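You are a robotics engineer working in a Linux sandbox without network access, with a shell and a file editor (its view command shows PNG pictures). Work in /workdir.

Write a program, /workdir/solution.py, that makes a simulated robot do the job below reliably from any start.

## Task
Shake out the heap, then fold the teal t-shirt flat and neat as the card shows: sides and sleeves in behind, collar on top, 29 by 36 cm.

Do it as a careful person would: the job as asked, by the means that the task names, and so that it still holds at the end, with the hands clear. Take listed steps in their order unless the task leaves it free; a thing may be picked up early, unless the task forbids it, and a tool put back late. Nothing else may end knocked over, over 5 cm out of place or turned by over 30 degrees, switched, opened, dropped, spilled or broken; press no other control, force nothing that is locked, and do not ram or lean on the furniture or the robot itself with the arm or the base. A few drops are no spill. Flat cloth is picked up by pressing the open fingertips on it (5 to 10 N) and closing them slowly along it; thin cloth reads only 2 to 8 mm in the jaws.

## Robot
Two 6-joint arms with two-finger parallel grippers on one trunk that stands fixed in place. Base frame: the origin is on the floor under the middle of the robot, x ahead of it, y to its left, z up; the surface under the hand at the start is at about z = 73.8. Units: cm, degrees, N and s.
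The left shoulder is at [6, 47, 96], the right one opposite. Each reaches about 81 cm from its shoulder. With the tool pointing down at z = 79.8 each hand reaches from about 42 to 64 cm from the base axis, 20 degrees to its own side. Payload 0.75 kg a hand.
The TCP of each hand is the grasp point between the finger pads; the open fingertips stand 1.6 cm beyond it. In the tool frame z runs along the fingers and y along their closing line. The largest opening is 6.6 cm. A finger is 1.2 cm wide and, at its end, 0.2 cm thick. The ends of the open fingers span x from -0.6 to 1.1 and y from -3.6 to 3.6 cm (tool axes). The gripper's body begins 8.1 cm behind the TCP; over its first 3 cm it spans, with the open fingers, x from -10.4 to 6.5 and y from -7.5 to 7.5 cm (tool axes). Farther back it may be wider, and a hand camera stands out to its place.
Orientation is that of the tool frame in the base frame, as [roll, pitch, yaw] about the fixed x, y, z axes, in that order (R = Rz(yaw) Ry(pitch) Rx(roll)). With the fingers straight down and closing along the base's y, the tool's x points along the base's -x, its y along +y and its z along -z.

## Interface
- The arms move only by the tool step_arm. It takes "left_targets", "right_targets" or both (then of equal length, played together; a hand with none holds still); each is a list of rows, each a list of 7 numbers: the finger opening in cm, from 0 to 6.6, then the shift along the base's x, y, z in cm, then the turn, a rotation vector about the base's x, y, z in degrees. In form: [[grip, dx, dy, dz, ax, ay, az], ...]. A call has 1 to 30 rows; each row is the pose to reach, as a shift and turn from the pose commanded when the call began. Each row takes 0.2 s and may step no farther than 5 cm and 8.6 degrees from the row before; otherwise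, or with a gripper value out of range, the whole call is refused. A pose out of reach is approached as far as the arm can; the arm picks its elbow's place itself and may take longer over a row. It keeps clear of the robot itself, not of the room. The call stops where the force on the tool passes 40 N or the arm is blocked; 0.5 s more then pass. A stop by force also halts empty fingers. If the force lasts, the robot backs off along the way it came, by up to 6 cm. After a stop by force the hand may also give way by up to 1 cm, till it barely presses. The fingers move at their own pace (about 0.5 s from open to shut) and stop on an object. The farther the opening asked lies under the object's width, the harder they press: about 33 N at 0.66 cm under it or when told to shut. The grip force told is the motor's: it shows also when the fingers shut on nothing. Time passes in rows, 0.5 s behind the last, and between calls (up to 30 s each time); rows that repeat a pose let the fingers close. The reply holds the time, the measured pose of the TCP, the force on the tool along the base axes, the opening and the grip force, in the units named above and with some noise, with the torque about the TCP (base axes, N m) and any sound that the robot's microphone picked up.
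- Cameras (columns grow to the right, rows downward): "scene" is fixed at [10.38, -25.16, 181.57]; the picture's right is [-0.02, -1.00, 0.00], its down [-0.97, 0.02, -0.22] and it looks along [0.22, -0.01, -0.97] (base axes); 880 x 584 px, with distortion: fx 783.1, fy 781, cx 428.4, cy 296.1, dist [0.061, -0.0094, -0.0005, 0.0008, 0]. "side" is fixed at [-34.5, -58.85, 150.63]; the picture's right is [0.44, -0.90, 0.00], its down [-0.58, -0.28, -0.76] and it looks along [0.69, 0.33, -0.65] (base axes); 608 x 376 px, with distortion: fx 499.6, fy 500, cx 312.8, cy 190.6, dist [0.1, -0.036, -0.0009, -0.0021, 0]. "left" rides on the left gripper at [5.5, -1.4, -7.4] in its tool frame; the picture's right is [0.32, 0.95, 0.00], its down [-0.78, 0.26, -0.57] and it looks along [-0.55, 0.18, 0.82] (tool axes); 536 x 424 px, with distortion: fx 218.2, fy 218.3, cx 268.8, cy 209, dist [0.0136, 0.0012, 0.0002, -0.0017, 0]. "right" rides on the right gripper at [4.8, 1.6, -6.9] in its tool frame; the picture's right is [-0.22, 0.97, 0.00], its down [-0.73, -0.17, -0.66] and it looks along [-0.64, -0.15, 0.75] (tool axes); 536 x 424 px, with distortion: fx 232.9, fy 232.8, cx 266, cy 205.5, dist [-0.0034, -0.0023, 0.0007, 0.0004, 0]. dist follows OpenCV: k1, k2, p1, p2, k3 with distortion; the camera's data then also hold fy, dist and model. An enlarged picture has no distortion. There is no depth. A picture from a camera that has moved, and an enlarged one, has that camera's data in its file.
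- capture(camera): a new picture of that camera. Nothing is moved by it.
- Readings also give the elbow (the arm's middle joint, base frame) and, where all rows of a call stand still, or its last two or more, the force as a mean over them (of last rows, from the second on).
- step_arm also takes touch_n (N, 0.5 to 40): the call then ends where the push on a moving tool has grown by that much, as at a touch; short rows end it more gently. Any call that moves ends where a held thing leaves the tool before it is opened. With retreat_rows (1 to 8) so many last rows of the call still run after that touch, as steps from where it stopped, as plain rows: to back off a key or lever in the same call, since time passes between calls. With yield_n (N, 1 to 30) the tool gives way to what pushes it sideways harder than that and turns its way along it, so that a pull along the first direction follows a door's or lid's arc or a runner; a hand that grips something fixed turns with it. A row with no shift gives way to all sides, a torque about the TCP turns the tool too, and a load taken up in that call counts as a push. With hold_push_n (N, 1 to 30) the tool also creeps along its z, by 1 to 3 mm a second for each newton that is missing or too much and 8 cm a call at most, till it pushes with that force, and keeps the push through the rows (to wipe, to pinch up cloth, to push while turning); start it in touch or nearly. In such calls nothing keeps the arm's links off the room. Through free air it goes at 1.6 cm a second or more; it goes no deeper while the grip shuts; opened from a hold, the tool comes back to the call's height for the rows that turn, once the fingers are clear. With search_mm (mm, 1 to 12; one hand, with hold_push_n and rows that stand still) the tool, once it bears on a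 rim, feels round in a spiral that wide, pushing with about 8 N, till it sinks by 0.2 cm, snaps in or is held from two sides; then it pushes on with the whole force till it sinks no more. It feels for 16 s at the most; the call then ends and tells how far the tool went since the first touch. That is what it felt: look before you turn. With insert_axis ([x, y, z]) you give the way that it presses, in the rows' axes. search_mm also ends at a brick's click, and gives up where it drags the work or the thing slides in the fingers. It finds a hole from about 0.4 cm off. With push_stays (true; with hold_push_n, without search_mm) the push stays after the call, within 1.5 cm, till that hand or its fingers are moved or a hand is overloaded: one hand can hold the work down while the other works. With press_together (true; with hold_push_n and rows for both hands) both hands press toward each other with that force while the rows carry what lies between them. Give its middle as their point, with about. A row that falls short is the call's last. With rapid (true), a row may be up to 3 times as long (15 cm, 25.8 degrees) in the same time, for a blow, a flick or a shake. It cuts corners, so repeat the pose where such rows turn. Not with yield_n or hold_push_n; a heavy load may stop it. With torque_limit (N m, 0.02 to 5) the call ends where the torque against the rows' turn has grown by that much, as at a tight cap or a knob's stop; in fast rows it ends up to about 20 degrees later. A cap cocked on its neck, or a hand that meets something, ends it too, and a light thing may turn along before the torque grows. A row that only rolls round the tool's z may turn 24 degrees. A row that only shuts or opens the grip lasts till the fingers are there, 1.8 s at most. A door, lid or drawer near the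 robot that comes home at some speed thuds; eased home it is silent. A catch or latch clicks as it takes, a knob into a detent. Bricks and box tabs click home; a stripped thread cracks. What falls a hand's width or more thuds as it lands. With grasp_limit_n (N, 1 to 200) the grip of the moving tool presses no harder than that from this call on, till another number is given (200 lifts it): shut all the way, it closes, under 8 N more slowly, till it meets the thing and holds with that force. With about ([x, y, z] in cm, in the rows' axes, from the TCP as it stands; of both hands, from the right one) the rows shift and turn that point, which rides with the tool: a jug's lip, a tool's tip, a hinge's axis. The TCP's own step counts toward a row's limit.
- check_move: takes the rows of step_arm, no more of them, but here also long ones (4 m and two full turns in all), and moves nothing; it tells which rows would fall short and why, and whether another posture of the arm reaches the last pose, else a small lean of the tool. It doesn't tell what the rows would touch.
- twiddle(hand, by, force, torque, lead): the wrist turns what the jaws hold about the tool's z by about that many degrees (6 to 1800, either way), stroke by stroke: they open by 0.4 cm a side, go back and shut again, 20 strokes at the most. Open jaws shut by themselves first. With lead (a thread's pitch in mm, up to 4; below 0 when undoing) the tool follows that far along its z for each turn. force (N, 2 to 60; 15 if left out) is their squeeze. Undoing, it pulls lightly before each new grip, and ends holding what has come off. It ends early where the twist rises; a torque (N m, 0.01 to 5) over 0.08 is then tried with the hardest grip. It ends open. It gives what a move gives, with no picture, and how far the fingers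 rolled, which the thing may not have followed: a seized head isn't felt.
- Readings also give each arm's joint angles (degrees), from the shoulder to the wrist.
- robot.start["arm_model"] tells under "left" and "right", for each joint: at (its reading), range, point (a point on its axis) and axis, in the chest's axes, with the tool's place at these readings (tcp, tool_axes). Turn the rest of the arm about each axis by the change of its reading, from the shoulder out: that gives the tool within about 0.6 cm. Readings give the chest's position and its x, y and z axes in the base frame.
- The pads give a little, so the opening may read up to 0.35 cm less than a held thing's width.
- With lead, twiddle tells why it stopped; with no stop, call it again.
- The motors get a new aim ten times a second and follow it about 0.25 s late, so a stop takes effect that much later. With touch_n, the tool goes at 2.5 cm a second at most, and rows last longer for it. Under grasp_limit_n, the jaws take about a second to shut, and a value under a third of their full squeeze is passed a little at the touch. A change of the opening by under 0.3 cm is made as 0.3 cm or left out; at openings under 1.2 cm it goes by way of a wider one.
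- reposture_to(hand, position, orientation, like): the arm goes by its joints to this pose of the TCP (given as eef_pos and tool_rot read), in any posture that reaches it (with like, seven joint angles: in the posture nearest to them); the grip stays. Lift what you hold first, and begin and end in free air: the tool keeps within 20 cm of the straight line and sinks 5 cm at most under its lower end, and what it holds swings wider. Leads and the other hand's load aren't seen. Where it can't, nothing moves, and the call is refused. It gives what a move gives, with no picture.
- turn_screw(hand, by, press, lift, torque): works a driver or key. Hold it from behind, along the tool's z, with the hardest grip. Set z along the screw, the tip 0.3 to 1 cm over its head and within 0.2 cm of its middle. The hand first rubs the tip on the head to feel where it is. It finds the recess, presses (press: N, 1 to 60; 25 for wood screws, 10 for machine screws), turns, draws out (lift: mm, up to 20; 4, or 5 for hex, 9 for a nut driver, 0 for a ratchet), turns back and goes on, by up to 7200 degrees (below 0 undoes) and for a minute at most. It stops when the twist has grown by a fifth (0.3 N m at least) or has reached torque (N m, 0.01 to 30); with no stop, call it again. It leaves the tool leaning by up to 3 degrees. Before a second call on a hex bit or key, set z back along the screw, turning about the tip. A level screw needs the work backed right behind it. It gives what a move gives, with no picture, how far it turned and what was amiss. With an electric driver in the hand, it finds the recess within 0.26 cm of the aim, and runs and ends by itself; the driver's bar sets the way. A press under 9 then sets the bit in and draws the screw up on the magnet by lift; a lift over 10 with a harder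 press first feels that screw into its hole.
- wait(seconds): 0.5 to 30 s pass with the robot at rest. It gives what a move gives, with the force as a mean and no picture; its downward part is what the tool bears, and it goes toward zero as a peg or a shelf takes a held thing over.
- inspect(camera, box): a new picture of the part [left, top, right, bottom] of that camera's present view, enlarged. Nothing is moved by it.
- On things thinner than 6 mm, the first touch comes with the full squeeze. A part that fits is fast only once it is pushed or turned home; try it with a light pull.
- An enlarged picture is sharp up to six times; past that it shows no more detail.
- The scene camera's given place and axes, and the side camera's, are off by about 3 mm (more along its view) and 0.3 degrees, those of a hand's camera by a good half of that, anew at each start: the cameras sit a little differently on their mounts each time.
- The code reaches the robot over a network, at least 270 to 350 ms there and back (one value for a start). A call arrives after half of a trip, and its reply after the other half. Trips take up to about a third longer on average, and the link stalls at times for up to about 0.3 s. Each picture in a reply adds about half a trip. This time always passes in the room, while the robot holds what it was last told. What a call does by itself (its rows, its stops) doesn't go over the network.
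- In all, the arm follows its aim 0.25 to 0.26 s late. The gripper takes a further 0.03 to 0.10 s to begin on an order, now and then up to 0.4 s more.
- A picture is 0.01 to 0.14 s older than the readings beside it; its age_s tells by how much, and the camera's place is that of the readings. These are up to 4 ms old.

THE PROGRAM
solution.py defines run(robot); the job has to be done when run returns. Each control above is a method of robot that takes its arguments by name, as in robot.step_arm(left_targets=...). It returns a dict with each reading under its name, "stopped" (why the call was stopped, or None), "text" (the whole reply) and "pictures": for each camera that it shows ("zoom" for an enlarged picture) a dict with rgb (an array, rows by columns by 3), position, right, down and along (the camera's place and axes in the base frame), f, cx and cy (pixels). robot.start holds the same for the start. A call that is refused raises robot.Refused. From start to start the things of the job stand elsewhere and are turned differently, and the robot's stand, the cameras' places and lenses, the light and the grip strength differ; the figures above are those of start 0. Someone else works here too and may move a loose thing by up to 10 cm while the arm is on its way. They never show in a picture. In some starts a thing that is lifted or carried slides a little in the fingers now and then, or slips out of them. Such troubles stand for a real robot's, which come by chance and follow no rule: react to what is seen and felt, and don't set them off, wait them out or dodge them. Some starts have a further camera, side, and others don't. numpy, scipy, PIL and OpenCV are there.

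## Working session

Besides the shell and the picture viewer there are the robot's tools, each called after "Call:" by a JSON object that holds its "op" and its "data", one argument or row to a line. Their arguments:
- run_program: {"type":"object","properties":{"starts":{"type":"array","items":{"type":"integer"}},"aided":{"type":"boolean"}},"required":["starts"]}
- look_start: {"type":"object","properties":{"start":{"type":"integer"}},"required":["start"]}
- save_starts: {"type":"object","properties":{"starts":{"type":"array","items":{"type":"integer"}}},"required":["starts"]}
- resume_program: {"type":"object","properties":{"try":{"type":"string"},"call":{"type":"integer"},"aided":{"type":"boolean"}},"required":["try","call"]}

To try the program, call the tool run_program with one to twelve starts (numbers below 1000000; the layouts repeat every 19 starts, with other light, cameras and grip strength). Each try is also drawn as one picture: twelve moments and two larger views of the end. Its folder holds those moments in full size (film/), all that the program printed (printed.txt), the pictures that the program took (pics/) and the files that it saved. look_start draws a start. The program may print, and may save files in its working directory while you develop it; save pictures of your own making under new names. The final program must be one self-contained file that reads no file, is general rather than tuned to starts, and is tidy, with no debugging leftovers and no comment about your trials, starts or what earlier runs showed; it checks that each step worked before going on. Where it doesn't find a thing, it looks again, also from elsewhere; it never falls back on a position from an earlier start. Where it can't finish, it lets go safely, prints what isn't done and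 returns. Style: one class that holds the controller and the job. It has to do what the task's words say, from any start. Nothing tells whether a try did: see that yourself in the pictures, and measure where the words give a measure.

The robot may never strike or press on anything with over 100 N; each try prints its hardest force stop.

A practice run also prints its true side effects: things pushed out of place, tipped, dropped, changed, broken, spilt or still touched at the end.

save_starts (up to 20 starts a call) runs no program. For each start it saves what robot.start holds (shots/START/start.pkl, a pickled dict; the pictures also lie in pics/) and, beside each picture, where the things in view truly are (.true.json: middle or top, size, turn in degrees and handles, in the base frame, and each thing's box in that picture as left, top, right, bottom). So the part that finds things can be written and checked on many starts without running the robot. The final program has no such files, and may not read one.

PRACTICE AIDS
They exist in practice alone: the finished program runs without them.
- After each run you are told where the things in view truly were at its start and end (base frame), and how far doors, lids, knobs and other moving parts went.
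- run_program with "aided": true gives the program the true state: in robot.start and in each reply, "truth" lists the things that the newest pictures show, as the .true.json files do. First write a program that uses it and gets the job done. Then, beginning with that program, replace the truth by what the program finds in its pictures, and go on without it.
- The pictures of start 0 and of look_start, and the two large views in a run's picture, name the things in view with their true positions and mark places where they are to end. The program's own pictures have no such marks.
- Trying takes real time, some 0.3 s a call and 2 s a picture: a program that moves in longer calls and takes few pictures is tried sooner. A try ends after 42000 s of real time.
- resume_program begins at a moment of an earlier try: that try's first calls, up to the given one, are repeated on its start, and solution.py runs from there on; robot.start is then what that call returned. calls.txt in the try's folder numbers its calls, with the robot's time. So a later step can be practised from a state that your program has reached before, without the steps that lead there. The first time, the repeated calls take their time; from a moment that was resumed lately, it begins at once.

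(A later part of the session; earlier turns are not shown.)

View /workdir/view/b.png

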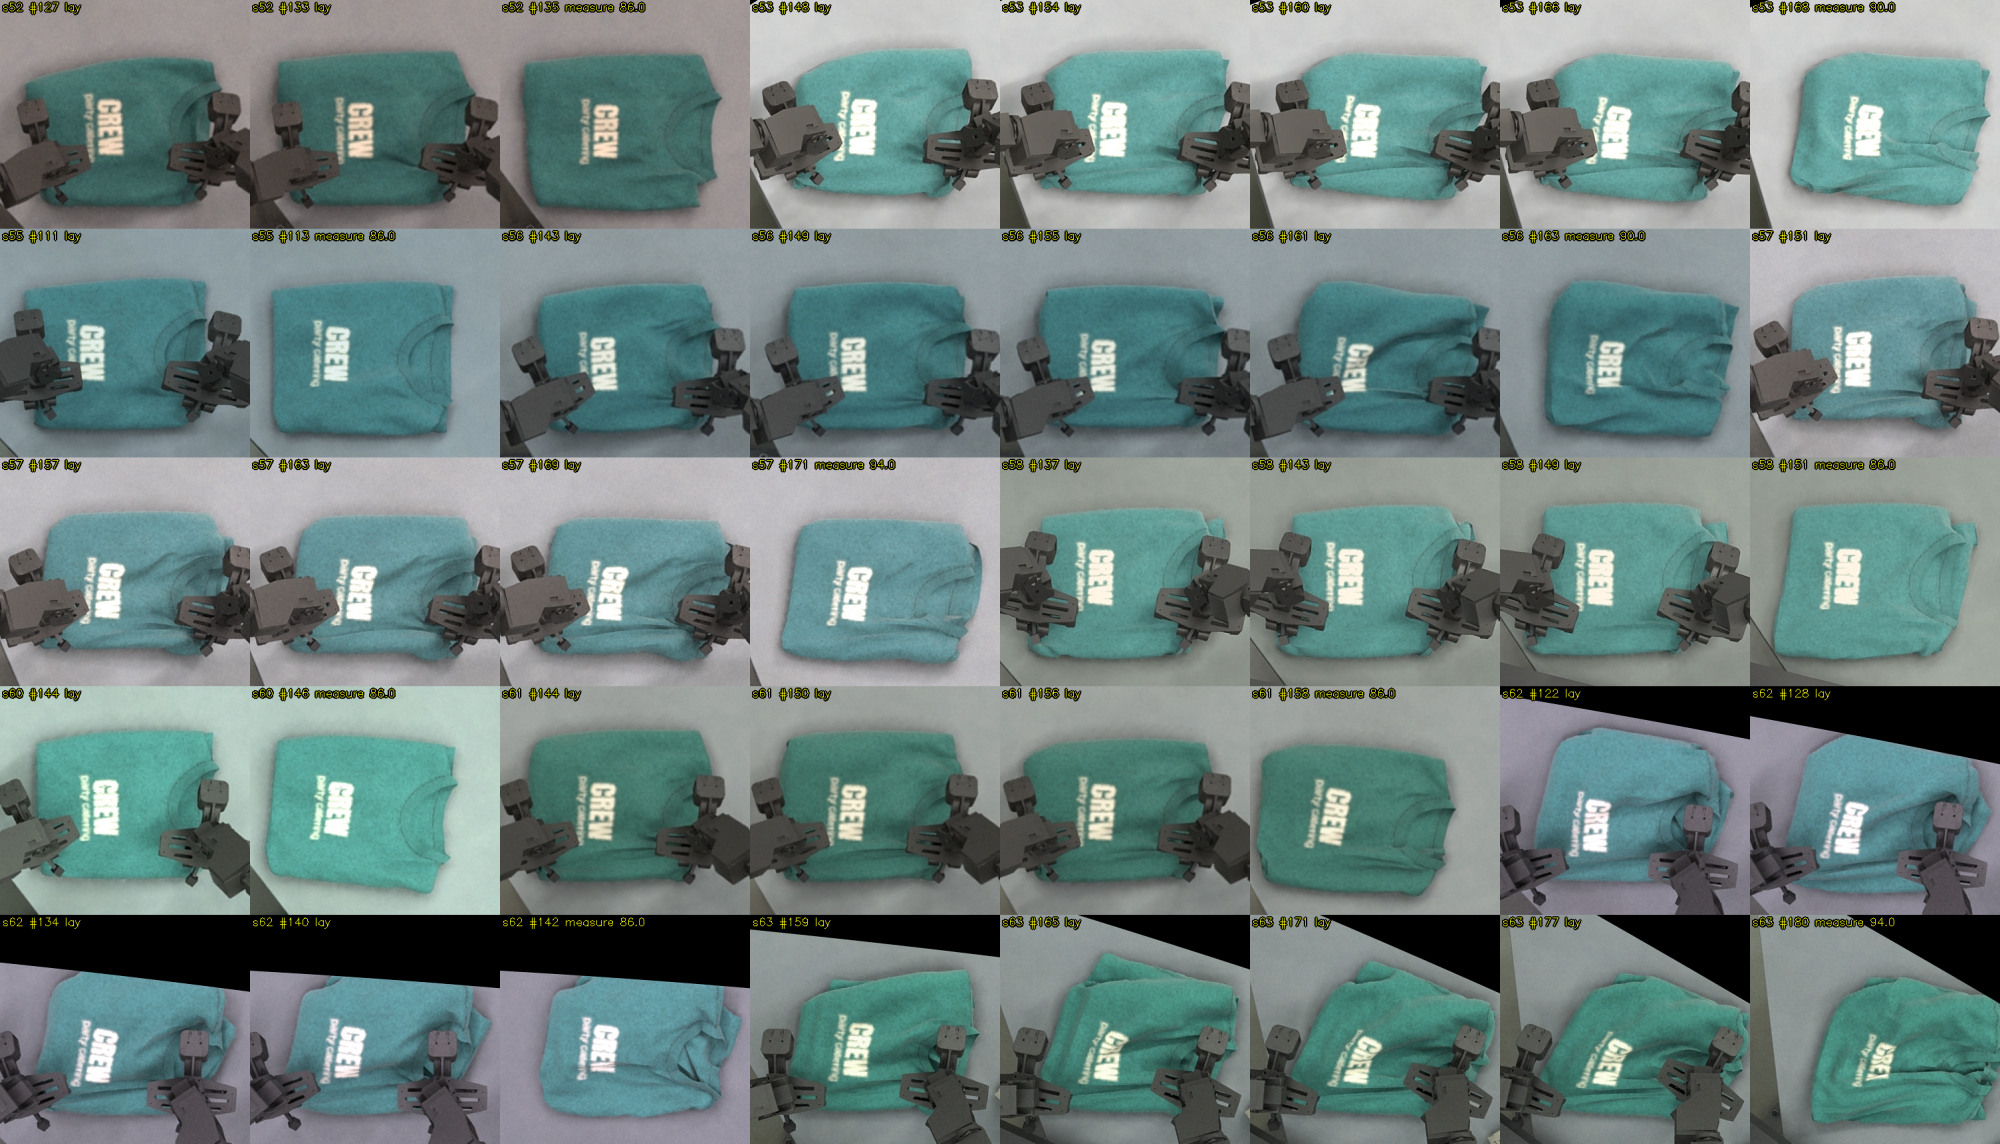

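View /workdir/view/a.png

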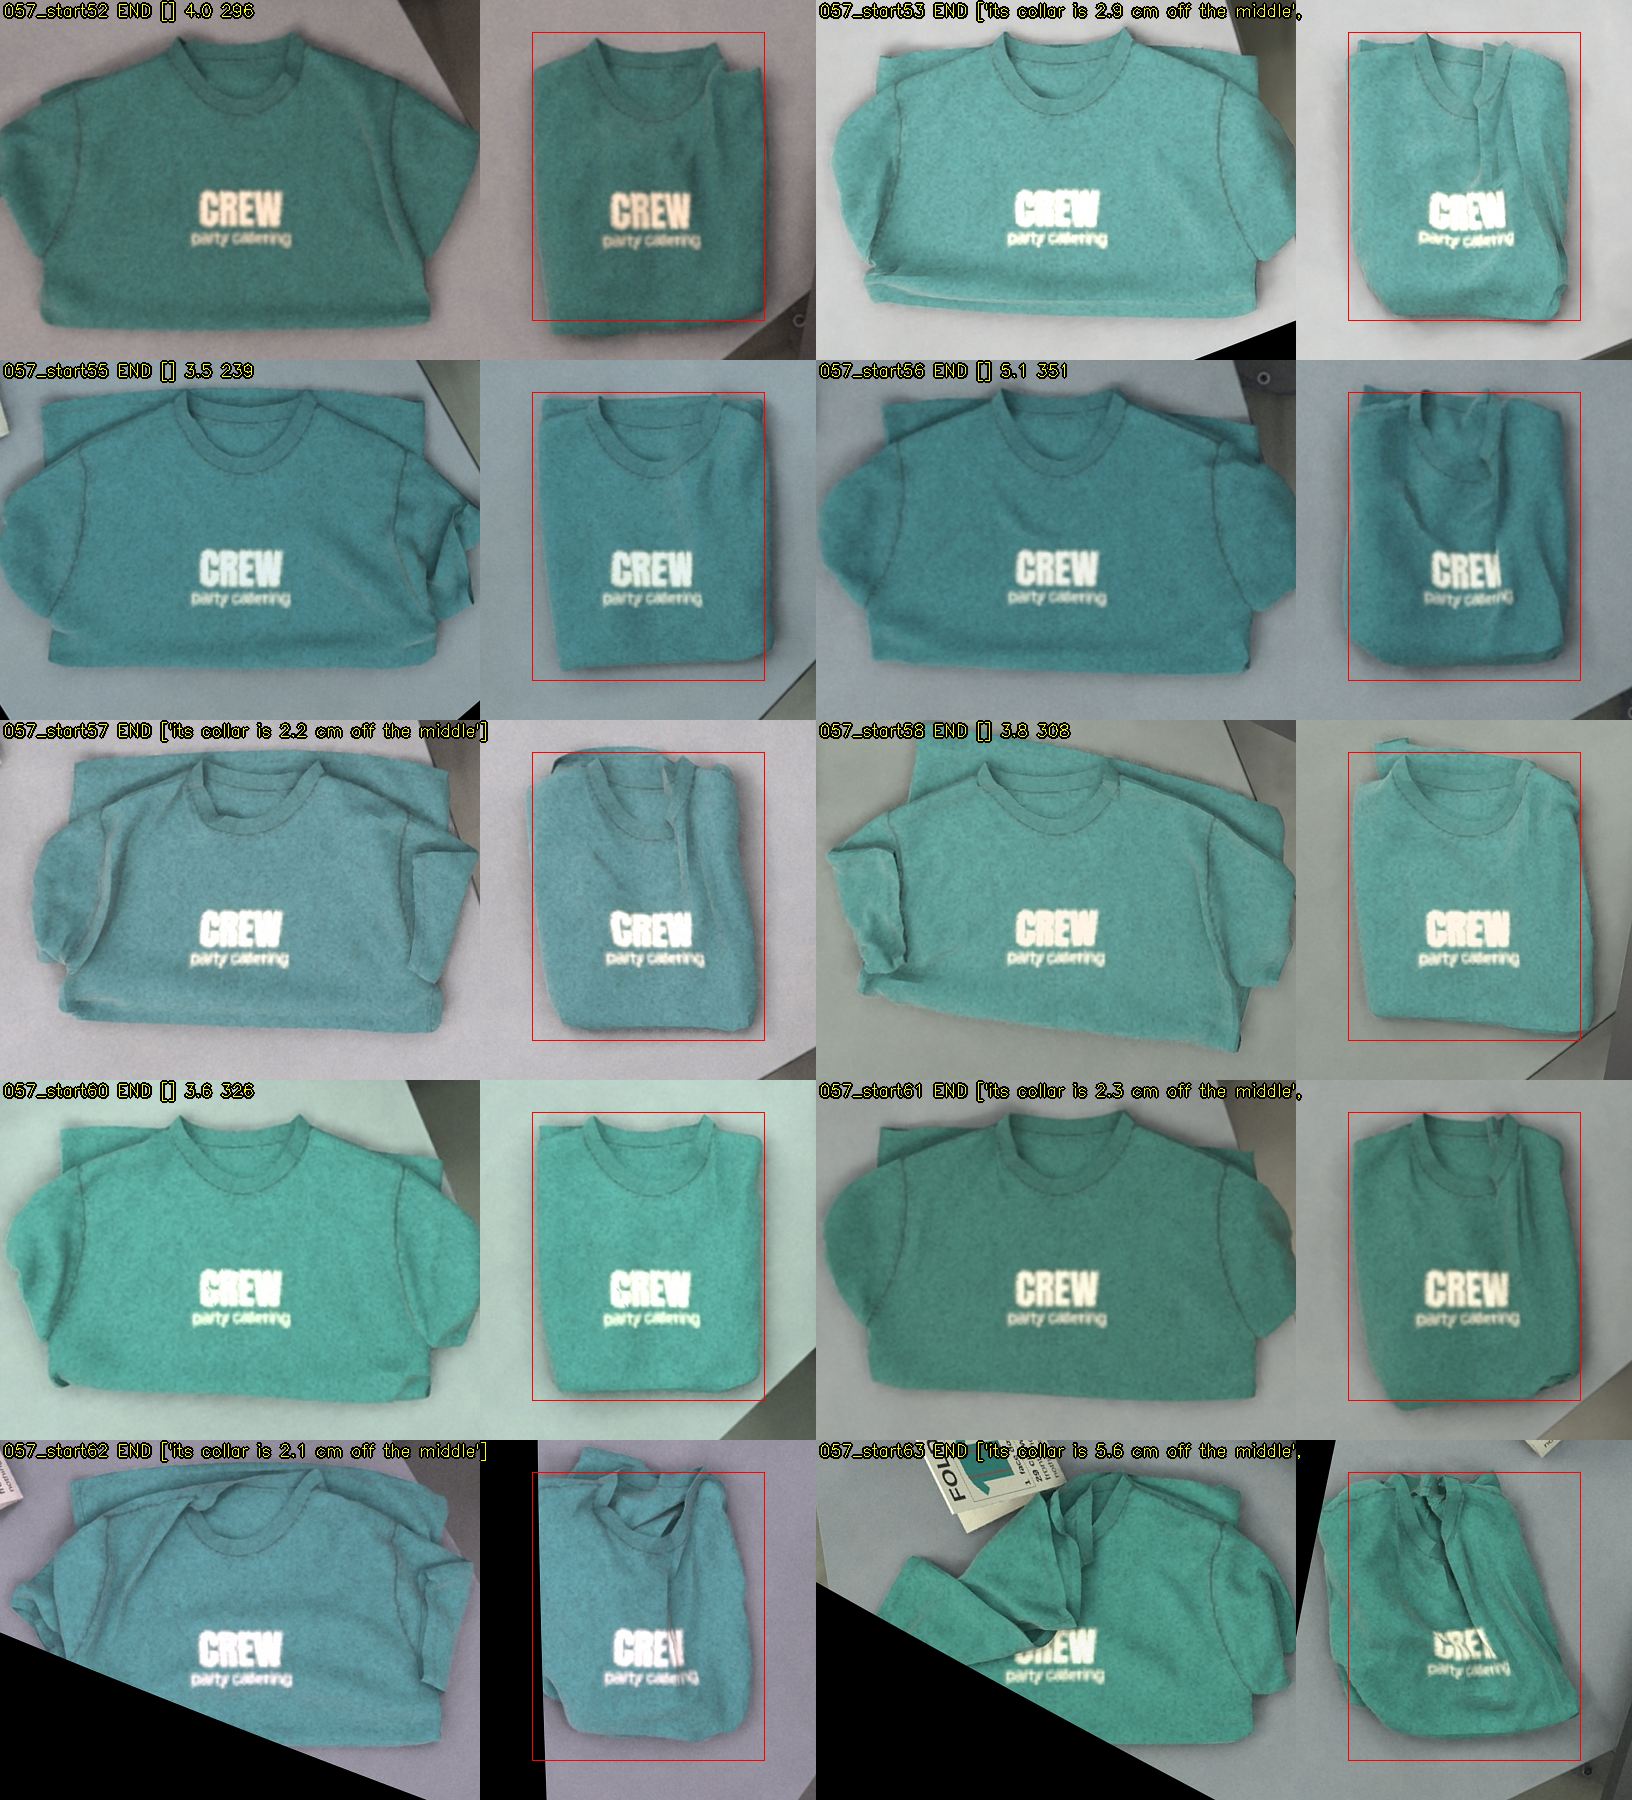

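```bash
cd /workdir; ls; wc -l src/*.py; cat src/a_head.py; cat src/b_motion.py
```

```text
build.py
dev
geo.py
lg.sh
mont.py
pics
runs
sheet.py
shots
show.sh
solution.py
src
src_028
src_033
src_038
src_044
src_056
src_057
st.sh
start0
topv.py
view
  188 src/a_head.py
  290 src/b_motion.py
  280 src/c_vision.py
  207 src/d_unfold.py
  147 src/devwrap.py
  130 src/e_fold.py
   27 src/z_tail.py
 1269 total
"""Shakes out a heaped t-shirt and folds it to 29 by 36 cm, front and collar on top.

Lengths are in cm, angles in degrees, places in the robot's base frame.
"""
import contextlib
import itertools
import re

import cv2
import numpy as np
from scipy import ndimage, optimize
from scipy.spatial.transform import Rotation

HANDS = ("left", "right")
OTHER = {"left": "right", "right": "left"}
SIDE = {"left": 1, "right": -1}
OPEN = 6.6
FINGERTIP = 1.6
UPPER_ARM, HAND_LENGTH = 30.3, 20.0
TABLE_REACH = 71.0
TABLE_WIDTH, PLATE_FRONT = 70.0, 18.0
MIDDLE = np.array([45.0, -7.0])
UP = np.array([0.0, 0.0, 1.0])
FINGERS_DOWN = Rotation.from_euler("xyz", [180, 0, 180], degrees=True)

WIDTH, LENGTH, TOLERANCE, STICKS_OUT, STANDS_UP = 29.0, 36.0, 2.5, 1.5, 1.9
HEM_WIDTH, SHIRT_LENGTH, SLEEVE_SPAN, SLEEVES_TO_HEM, COLLAR_DEPTH = 47.5, 68.5, 69.0, 55.0, 9.0
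PRINT_TO_CREASE, HELD_LINE, HALF_WIDTH, BALANCE, LEAD, FLARE = 15.7, 10.2, 13.9, 1.2, 9.5, 24
SIDES_PLAN = np.array([26.2, 23.9, 4.5])

LAST_START = 1200.0

CARD_WIDTH, CARD_DEPTH, CARD_HEIGHT = 36.0, 10.5, 19.6

# The table is mapped from above: rows run toward the robot, columns to its right.
MAP_CORNER, MAP_SCALE, MAP_SHAPE = np.array([105.0, 60.0]), 4, (400, 520)
GRID = MAP_CORNER - np.moveaxis(np.indices(MAP_SHAPE), 0, -1) / MAP_SCALE


class Setback(Exception):
    """A step did not work; the job has to go back to an earlier one."""


def norm(v):
    return np.linalg.norm(v, axis=-1)


def unit(v):
    return np.asarray(v, float) / max(norm(v), 1e-9)


def heading(v):
    return float(np.degrees(np.arctan2(v[1], v[0])))


def along(angle):
    return np.stack([np.cos(np.radians(angle)), np.sin(np.radians(angle))], -1)


def frame(angle):
    """The rows are the directions ahead and to the left."""
    return along(np.array([angle, angle + 90.0]))


def wrap(angle, period=360.0):
    return (angle + period / 2) % period - period / 2


def at_height(xy, z):
    xy = np.asarray(xy, float)[..., :2]
    return np.concatenate([xy, np.zeros_like(xy[..., :1]) + np.asarray(z)[..., None]], -1)


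def attitude(azimuth, tilt=0.0, spin=0.0):
    """Fingers leaning by tilt toward azimuth, and spun about their own axis."""
    return Rotation.from_euler("ZYZ", [azimuth, -tilt, spin], degrees=True) * FINGERS_DOWN


def disc(radius):
    size = 2 * round(radius * MAP_SCALE) + 1
    return cv2.getStructuringElement(cv2.MORPH_ELLIPSE, (size, size))


def largest(mask):
    count, labels, stats, _ = cv2.connectedComponentsWithStats(mask.astype(np.uint8))
    return labels == 1 + np.argmax(stats[1:, 4]) if count > 1 else np.zeros(mask.shape, bool)


def sample(image, pixels):
    """An image's values at (column, row) places."""
    pixels = np.asarray(pixels, float)
    values = ndimage.map_coordinates(image, pixels.reshape(-1, 2).T[::-1], np.float32, order=1, mode="nearest")
    return values.reshape(pixels.shape[:-1]).astype(float)


def lookup(table_map, xy):
    return sample(table_map, ((MAP_CORNER - xy) * MAP_SCALE)[..., ::-1])


def project(camera, points):
    """Pixels of points in a picture, and whether they fall inside it."""
    offset = points - camera["position"]
    depth = offset @ camera["along"]
    x, y = (np.clip(offset @ camera[axis] / np.maximum(depth, 1e-3), -1.7, 1.7) for axis in ("right", "down"))
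    r2 = x * x + y * y
    k1, k2, p1, p2, k3 = np.zeros(5) if camera.get("dist") is None else camera["dist"]
    radial = 1 + r2 * (k1 + r2 * (k2 + r2 * k3))
    column = camera["cx"] + camera["f"] * (x * radial + 2 * p1 * x * y + p2 * (r2 + 2 * x * x))
    row = camera["cy"] + (camera.get("fy") or camera["f"]) * (y * radial + p1 * (r2 + 2 * y * y) + 2 * p2 * x * y)
    rows, columns = camera["rgb"].shape[:2]
    inside = (depth > 1) & (1 + 3 * k1 * r2 + 5 * k2 * r2 ** 2 > 0.2)
    inside &= (column > 1) & (column < columns - 2) & (row > 1) & (row < rows - 2)
    return np.stack([column, row], -1), inside


def tints(rgb):
    """How red and how blue each pixel is against its green."""
    logs = np.log(cv2.GaussianBlur(rgb.astype(np.float32), (0, 0), 0.8) + 4)
    return logs[..., 0] - logs[..., 1], logs[..., 2] - logs[..., 1]


def weave(camera, points):
    """The fine grain of the cloth that a picture shows on a millimetre grid of points."""
    pixels = project(camera, points)[0].astype(np.float32)
    light = np.log(cv2.remap(camera["rgb"][..., 1], pixels, None, cv2.INTER_CUBIC) + np.float32(4))
    grain = cv2.GaussianBlur(light, (0, 0), 1) - cv2.GaussianBlur(light, (0, 0), 3.5)
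    grain *= cv2.erode(cv2.remap(camera["cloth"], pixels, None, cv2.INTER_NEAREST), np.ones((11, 11)))
    return grain / np.sqrt(cv2.GaussianBlur(grain * grain, (0, 0), 5) + 1e-6)


def turned_to_match(camera, fixed, points, cloth):
    """The camera, turned so that it agrees with a fixed one about the cloth that lies near a grid of points."""
    patches, searched = np.pad(weave(fixed, points), 15), np.pad(weave(camera, points), 85)
    matches = []
    for row, column in 15 * np.argwhere(cloth[::15, ::15]):
        _, likeness, _, best = cv2.minMaxLoc(cv2.matchTemplate(
            searched[row:row + 171, column:column + 171], patches[row:row + 31, column:column + 31], cv2.TM_CCORR_NORMED))
        if likeness > 0.5:
            matches.append((points[row, column], points[row, column] + at_height(best[::-1], 70) / 10 - 7))
    if len(matches) < 10:
        return camera
    places, found = np.swapaxes(matches, 0, 1)
    first, second = places - fixed["position"], found - camera["position"]

    def misfit(change):
        rays, eye = Rotation.from_rotvec(change[:3]).apply(second), camera["position"] + change[3] * second.mean(0)
        miss = (eye + rays * (places - eye)[:, 2:] / rays[:, 2:] - places) @ [1, 1j, 0]
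        heights = miss / ((first / first[:, 2:] - rays / rays[:, 2:]) @ [1, 1j, 0])
        return np.append(heights.imag, 0.1 * heights.real)

    change = np.zeros(4)
    for scale in (1.2, 0.4, 0.1):
        change = optimize.least_squares(misfit, change, loss="cauchy", f_scale=scale, x_scale=0.02).x
    axes = {axis: Rotation.from_rotvec(change[:3]).apply(camera[axis]) for axis in ("right", "down", "along")}
    return camera | axes | {"position": camera["position"] + change[3] * second.mean(0)}


def card_likeness(camera):
    """Positive where a picture shows lettered cream paper, negative elsewhere."""
    warm = cv2.GaussianBlur(camera["red"] / 2 - camera["blue"], (0, 0), 1.5)
    light = np.log(camera["rgb"][..., 0] + np.float32(4))
    light -= np.median(light[(abs(warm) < 0.03) & (light > np.percentile(light, 35))])
    paper = cv2.morphologyEx(light, cv2.MORPH_CLOSE, np.ones((5, 5)))
    cream = (warm > 0.05) & (paper > -0.1)
    cream &= cv2.blur((cream & (paper - light > 0.15)).astype(np.float32), (31, 31)) > 0.04
    return cream - np.float32(0.35)


def shortfall(margin, wanted, weight=1.0):
    return weight * np.maximum(wanted - margin, 0) ** 2


class ShirtFolder:
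    def __init__(self, robot):
        self.robot = robot
        self.reading = robot.start
        self.shoulder = {hand: np.array([6.0, 47.0 * SIDE[hand], 96.0]) for hand in HANDS}
        self.aim, self.turn, self.grip = {}, {}, {hand: OPEN for hand in HANDS}
        self.adopt_pose(HANDS)
        self.twist = dict.fromkeys(HANDS, 0.0)
        self.table, self.touches = 73.8, []
        self.grey = {}
        self.camera_skew = {hand: np.zeros(3) for hand in HANDS}
        self.viewpoints = itertools.cycle((0, 8, -8))
        self.edges = self.card = None
        self.on_table = self.off_card = self.in_view = self.access = None
        self.shirt = self.known = self.lettering = None

    # ---------------------------------------------------------------- moving the arms

    def call(self, control, **arguments):
        reply = getattr(self.robot, control)(**arguments)
        if "left_eef_pos" in reply:
            self.reading = reply
        return reply

    def measured_pose(self, hand):
        return (np.array(self.reading[hand + "_eef_pos"], float),
                Rotation.from_euler("xyz", self.reading[hand + "_tool_rot"], degrees=True))

    def adopt_pose(self, hands):
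        for hand in hands:
            self.aim[hand], self.turn[hand] = self.measured_pose(hand)

    def azimuth(self, hand, place):
        return heading(np.asarray(place)[:2] - self.shoulder[hand][:2])

    def facing(self, hand, place, turn):
        """The way that a hand would face if its fingers were brought upright."""
        azimuth = self.azimuth(hand, place)
        fingers = turn.apply(UP)
        tilt = np.degrees(np.arctan2(fingers[:2] @ along(azimuth), -fingers[2]))
        closing = (attitude(azimuth, tilt).inv() * turn).apply([0, 1.0, 0])
        return azimuth + np.degrees(np.arctan2(closing[0], closing[1]))

    def posture(self, hand, place, fingers):
        """The angles at shoulder, elbow and wrist that put the TCP at a place, for each direction of the fingers."""
        wrist = place - HAND_LENGTH * fingers - self.shoulder[hand]
        out = np.maximum(norm(wrist[..., :2]), 1e-6)
        bend = np.arccos(np.minimum(norm(wrist) / (2 * UPPER_ARM), 1))
        slope = np.arctan2(out, wrist[..., 2])
        forearm, under = (at_height(wrist[..., :2] * (np.sin(angle) / out)[..., None], np.cos(angle))
                          for angle in (slope + bend, slope + bend + np.pi / 2))
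        wrist_bend = np.arccos(np.clip((forearm * fingers).sum(-1), -1, 1)) * np.sign((under * fingers).sum(-1))
        return np.degrees([slope - bend, 2 * bend, wrist_bend])

    def reaches(self, hand, place, fingers):
        shoulder, elbow, wrist = self.posture(hand, place, fingers)
        return (shoulder < 79) & (elbow > 26) & (wrist > 17) & (wrist < 120)

    def rows_needed(self, hand, start, end, rapid):
        """How many rows a step between two poses takes. An outstretched arm is slow to lift."""
        longest, widest = (14, 20) if rapid else (4.5, 8)
        shift, out = end[0] - start[0], norm((end[0] - self.shoulder[hand])[:2])
        before, after = (self.posture(hand, pose[0], pose[1].apply(UP))[0] for pose in (start, end))
        return 1 + int(max(norm(shift) / longest, np.degrees((end[1] * start[1].inv()).magnitude()) / widest,
                           abs(shift[2]) / np.interp(out, [50, 60], [14, 5]), (before - after) / np.interp(out, [54, 60, 68], [30, 10, 5])))

    def tilts(self, hand, place, toward=None):
        """The tilts of the fingers with which a place is reached."""
        tilts = np.arange(0, np.clip(43 + 4 * (place[2] - self.table - 3), 43, 134))
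        way = along(self.azimuth(hand, place) if toward is None else toward)
        fingers = at_height(np.sin(np.radians(tilts))[:, None] * way, -np.cos(np.radians(tilts)))
        tilts = tilts[self.reaches(hand, place, fingers)]
        return tilts[tilts - np.arange(len(tilts)) == tilts[0]] if len(tilts) else tilts

    def track(self, hand, legs, counts):
        """One hand's rows along the legs. Where a leg names no rotation, the fingers hang as upright as they can."""
        places, facings = [self.aim[hand]], [self.facing(hand, self.aim[hand], self.turn[hand])]
        grips, fixed = [self.grip[hand]], {0: self.turn[hand]}
        for leg, count in zip(legs, counts):
            place, turn, grip = (*leg.get(hand, (places[-1], fixed.get(len(places) - 1))), None, None)[:3]
            if isinstance(turn, Rotation):
                fixed[len(places) - 1 + count], turn = turn, self.facing(hand, place, turn)
            places += list(np.linspace(places[-1], place, count + 1)[1:])
            facings += list(np.linspace(facings[-1], facings[-1] if turn is None else turn, count + 1)[1:])
            grip = grips[-1] if grip is None else grip
            grips += list(np.linspace(grips[-1] if min(grip, grips[-1]) > 0 else grip, grip, count + 1)[1:])
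        spans = []
        for row in range(len(places)):
            place = places[row]
            for _ in range(60):
                tilts = self.tilts(hand, place)
                if len(tilts):
                    break
                place = place + 0.5 * unit((self.shoulder[hand] - place) * [1, 1, place[2] > self.shoulder[hand][2]])
            spans.append(tilts[[0, -1]] if len(tilts) else (0, 0))
            if row not in fixed:
                places[row] = place
        least, most = np.transpose(spans)
        rows = np.arange(len(places))
        tilts = np.minimum((least - 6.0 * abs(rows[:, None] - rows)).max(1), most)
        azimuths = [self.azimuth(hand, place) for place in places]
        turns = [attitude(azimuth, tilt, facing - azimuth) for azimuth, tilt, facing in zip(azimuths, tilts, facings)]
        track, first = [], 0
        for count in counts:
            last = first + count
            start, end = (fixed.get(row, turns[row]) for row in (first, last))
            direct = first in fixed and last in fixed and (end * start.inv()).magnitude() < 0.5
            extra = [(start * turns[first].inv()).as_rotvec(), (end * turns[last].inv()).as_rotvec()]
            for row in range(first + 1, last + 1):
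                share = (row - first) / count
                if direct:
                    turn = Rotation.from_rotvec(share * (end * start.inv()).as_rotvec()) * start
                else:
                    turn = Rotation.from_rotvec(extra[0] + share * (extra[1] - extra[0])) * turns[row]
                track.append((places[row], turn, grips[row]))
            first = last
        return track

    def move(self, *legs, **options):
        """Moves through legs. A leg gives hands their (place, facing or rotation, grip), and may set
        the length of a row ("step") or the least number of rows ("rows")."""
        hands = [hand for hand in HANDS if any(hand in leg for leg in legs)]
        now = {hand: (self.aim[hand], self.facing(hand, self.aim[hand], self.turn[hand])) for hand in hands}
        counts = []
        for leg in legs:
            count = leg.get("rows", 1)
            for hand in set(hands) & set(leg):
                place, turn = (*leg[hand], None)[:2]
                facing = self.facing(hand, place, turn) if isinstance(turn, Rotation) else turn
                facing = now[hand][1] if facing is None else facing
                count = max(count, norm(place - now[hand][0]) / leg.get("step", 8), abs(facing - now[hand][1]) / 14)
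                now[hand] = place, facing
            counts.append(int(np.ceil(count)))
        tracks = {hand: self.track(hand, legs, counts) for hand in hands}
        options.setdefault("rapid", "hold_push_n" not in options)
        options.setdefault("grasp_limit_n", 200)
        rows, before = [], {hand: (self.aim[hand], self.turn[hand]) for hand in hands}
        for row in range(sum(counts)):
            after = {hand: tracks[hand][row] for hand in hands}
            shift = {hand: after[hand][0] - before[hand][0] for hand in hands}
            swing = {hand: (after[hand][1] * before[hand][1].inv()).as_rotvec() for hand in hands}
            parts = max(self.rows_needed(hand, before[hand], after[hand], options["rapid"]) for hand in hands)
            for share in np.arange(1, parts + 1) / parts:
                rows.append({hand: (before[hand][0] + share * shift[hand],
                                    Rotation.from_rotvec(share * swing[hand]) * before[hand][1],
                                    after[hand][2]) for hand in hands})
            before = after
        self.play(rows, options)

    def play(self, rows, options):
        """Sends rows to the robot, and goes on behind any row that falls short."""
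        while rows:
            part = rows[:30]
            targets = {hand + "_targets": [[float(np.clip(grip, 0, OPEN)), *map(float, place - self.aim[hand]),
                                            *map(float, (turn * self.turn[hand].inv()).as_rotvec(degrees=True))]
                                           for place, turn, grip in (row[hand] for row in part)] for hand in part[0]}
            reply = self.call("step_arm", **targets, **options)
            short = dict(re.findall(r"(left|right) hand out of reach, approached as far as the arm can: rows? (\d+)", reply["text"]))
            ended = re.findall(r"row (\d+)", reply["stopped"] or "") or list(short.values()) or [len(part)]
            done = int(np.clip(max(map(int, ended)), 1, len(part)))
            for hand, pose in part[done - 1].items():
                self.aim[hand], self.turn[hand], self.grip[hand] = pose
            astray = part[0] if reply["stopped"] else short
            self.adopt_pose(astray)
            if reply["stopped"] and "left the tool" not in reply["stopped"]:
                raise Setback(reply["stopped"])
            rows = rows[done:]
            if astray and rows:
                return self.move(*({**row, "step": 14} for row in rows[min(2, len(rows) - 1):]), **options)

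    def above(self, xy, height):
        return at_height(xy, self.table + height)

    def lookout(self, hand):
        """Where a hand is out of the way and its camera sees the table."""
        return self.above([48, 48 * SIDE[hand] - 4], 44), attitude(-80 * SIDE[hand], 22), OPEN

    def withdraw(self, hands=HANDS):
        inward = {hand: self.aim[hand] + 0.05 * (self.shoulder[hand] - self.aim[hand]) for hand in hands}
        return ({hand: (at_height(inward[hand], max(self.aim[hand][2], self.table + 28)),) for hand in hands},
                {**{hand: self.lookout(hand) for hand in hands}, "step": 10})

    def pair(self, centre, way, span, height, flare=0, **leg):
        """A leg with the hands span apart across the direction way, turned to that line as they took the cloth.
        With flare, the left hand turns the cloth's edge ahead of it outward."""
        for hand in HANDS:
            place = self.above(centre + SIDE[hand] * span / 2 * along(way + 90), height)
            azimuth = self.azimuth(hand, place)
            facing = way - 90 * SIDE[hand] + self.twist[hand] + flare * (hand == "left")
            leg[hand] = place, np.clip(facing, azimuth - 125, azimuth + 125)
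        return leg

    def sweep(self, origin, way, *stations, flare=0):
        """Legs for both hands through (ahead of origin, height, span, step) stations."""
        return [self.pair(origin + ahead * along(way), way, span, height, flare, step=step) for ahead, height, span, step in stations]

    def drape(self, start, way, span, length, height):
        """Legs that trail a hanging length of cloth onto the table from start on, till the hands are down at height.
        They run ahead of it, so that it is dragged a little and drawn out flat."""
        drops = np.linspace(0, length - height, 2 + int((length - height) / 6.2))
        stations = [(drop + LEAD * (1 - np.exp(-drop / 6)), length - drop, span, 4.5) for drop in drops]
        return [self.pair(start, way, span, length + 6, step=7), {"rows": 3}, *self.sweep(start, way, *stations)]

    # ---------------------------------------------------------------- holding cloth

    def fingertips_at(self, hand, xy, facing):
        """The pose with both fingertips on the table at xy, facing as nearly that way as reach allows."""
        azimuth = self.azimuth(hand, xy)
        for toward in np.linspace(facing, azimuth, 11):
            tilts = self.tilts(hand, self.above(xy + along(azimuth), 0.3), toward)
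            if len(tilts) > 8:
                break
        turn = attitude(toward, min(tilts[0] + min(tilts[0], 3), tilts[-1]) if len(tilts) else 42)
        return self.above(xy, 0) - FINGERTIP * turn.apply(UP), turn

    def seat(self, poses, openings, stop=1.2):
        """Sets open fingers down on the table, pressing lightly. On the way each hand's camera corrects its aim."""
        def hover(height, **leg):
            return {hand: (place + height * UP, turn, openings[hand]) for hand, (place, turn) in poses.items()} | leg

        far = max(norm((self.aim[hand] - poses[hand][0])[:2]) for hand in poses) > 8
        approach = [{hand: (place + 24 * UP, self.facing(hand, place, turn), openings[hand])
                     for hand, (place, turn) in poses.items()} | {"step": 10}, hover(stop + 7, step=6)] if far else []
        self.move(*approach, hover(stop + 3, step=3))
        poses = {hand: (place + at_height(self.offset_seen(hand, place[:2]), 0), turn) for hand, (place, turn) in poses.items()}
        self.move(hover(stop + 2), hover(stop, step=1))
        for _ in range(6):
            self.adopt_pose(poses)
            before = dict(self.aim)
            self.move({hand: (at_height(place, self.aim[hand][2]), turn) for hand, (place, turn) in poses.items()},
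                      {"rows": 7}, hold_push_n=5)
            self.adopt_pose(poses)
            if all(before[hand][2] - self.aim[hand][2] < (2.0 if self.reading[hand + "_force"][2] > 3.2 else 0.3) for hand in poses):
                break

    def pinch(self, spots, opening=4.0):
        """Pinches up flat cloth near its outline with one hand or both; spots gives each its (xy, facing)."""
        for attempt in range(3):
            self.seat({hand: self.fingertips_at(hand, *spot) for hand, spot in spots.items()},
                      dict.fromkeys(spots, opening + 0.7 * attempt), 1.2 if self.touches else 2.0)
            self.touches += [(self.aim[hand] + FINGERTIP * self.turn[hand].apply(UP))[2] - 0.15 for hand in spots]
            self.table = float(np.percentile(self.touches, 25))
            self.shut({hand: -0.3 * UP for hand in spots}, 6)
            empty = [hand for hand in spots if not self.holds(hand)]
            if len(empty) != 1 or attempt == 2:
                break
            xy, facing = spots[empty[0]]
            self.look_closely(empty[0], xy)
            spots = {empty[0]: (self.rim_spot(empty[0], xy), facing)}
        self.check_hold(spots)

    def take(self, spots):
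        """Pinches the shirt at a spot for each hand that is named, facing away from the shoulder."""
        arms = [np.linspace(self.shoulder[hand][:2], spots.get(hand, self.aim[hand][:2]), 30) for hand in HANDS]
        if norm(arms[0][:, None] - arms[1]).min() < 14 or any(lookup(self.access[hand], spots[hand]) < -2 for hand in spots):
            raise Setback("the shirt's corners lie out of reach")
        self.pinch({hand: (xy, self.azimuth(hand, xy)) for hand, xy in spots.items()})

    def shut(self, shifts, rows, **options):
        """Closes seated fingers slowly, while each hand goes on by its shift, and lifts them a little."""
        goals = {hand: self.aim[hand] + shift for hand, shift in shifts.items()}
        self.move({hand: (goals[hand], self.turn[hand], 1.5) for hand in goals} | {"rows": rows},
                  {hand: (goals[hand] - 0.1 * UP, self.turn[hand], 0) for hand in goals},
                  {hand: (goals[hand] + 0.3 * UP, self.turn[hand]) for hand in goals} | {"rows": 4}, rapid=False, **options)
        self.adopt_pose(goals)
        self.move({hand: (self.aim[hand] + 5 * UP, self.turn[hand]) for hand in goals} | {"step": 1.7})
        for gentle in (12, 17, 7):
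            slack = [hand for hand in goals if self.holds(hand) and self.reading[hand + "_grip_force"] < 18]
            for limit in (gentle, 200) if slack else ():
                self.move({hand: (self.aim[hand], self.turn[hand]) for hand in slack}, grasp_limit_n=limit)

    def holds(self, hand):
        return self.grip[hand] == 0 and self.reading[hand + "_gripper_width"] > 0.06

    def check_hold(self, hands=HANDS):
        for hand in hands:
            if not self.holds(hand):
                raise Setback(f"the {hand} hand has no cloth in it")

    def note_hold(self):
        """Notes how the hands are turned to the line between them, and tells its centre, way and span."""
        line = (self.aim["left"] - self.aim["right"])[:2]
        way = wrap(heading(line) - 90)
        for hand in HANDS:
            self.twist[hand] = self.facing(hand, self.aim[hand], self.turn[hand]) - way + 90 * SIDE[hand]
        return self.aim["right"][:2] + line / 2, way, norm(line)

    def tension(self):
        line = unit(self.aim["left"] - self.aim["right"])
        return (np.array(self.reading["right_force"]) - self.reading["left_force"]) @ line / 2

    def let_go(self, out=2.0, hands=HANDS, rise=3.0):
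        """Opens the hands, slips them off the cloth outward and takes them to their lookouts."""
        line = unit((self.aim["left"] - self.aim["right"]) * [1, 1, 0])
        self.move({hand: (self.aim[hand] + 0.3 * SIDE[hand] * line, self.turn[hand], 3.5) for hand in hands} | {"rows": 3},
                  {hand: (self.aim[hand] + out * SIDE[hand] * line + rise * UP,) for hand in hands} | {"step": 2},
                  *self.withdraw(hands))

    def put_down(self):
        """Brings whatever is held back to the middle of the table, and the hands to their lookouts."""
        for hand in sorted(HANDS, key=self.holds):
            if self.holds(hand) and not self.holds(OTHER[hand]):
                self.move({hand: (at_height(self.aim[hand], max(self.aim[hand][2], self.table + 50)),)},
                          {hand: (self.above(MIDDLE, 70), self.azimuth(hand, MIDDLE))}, {hand: (self.above(MIDDLE, 9),), "step": 6})
            if self.grip[hand] < OPEN or norm(self.aim[hand] - self.lookout(hand)[0]) > 3:
                self.let_go(0, [hand])
```

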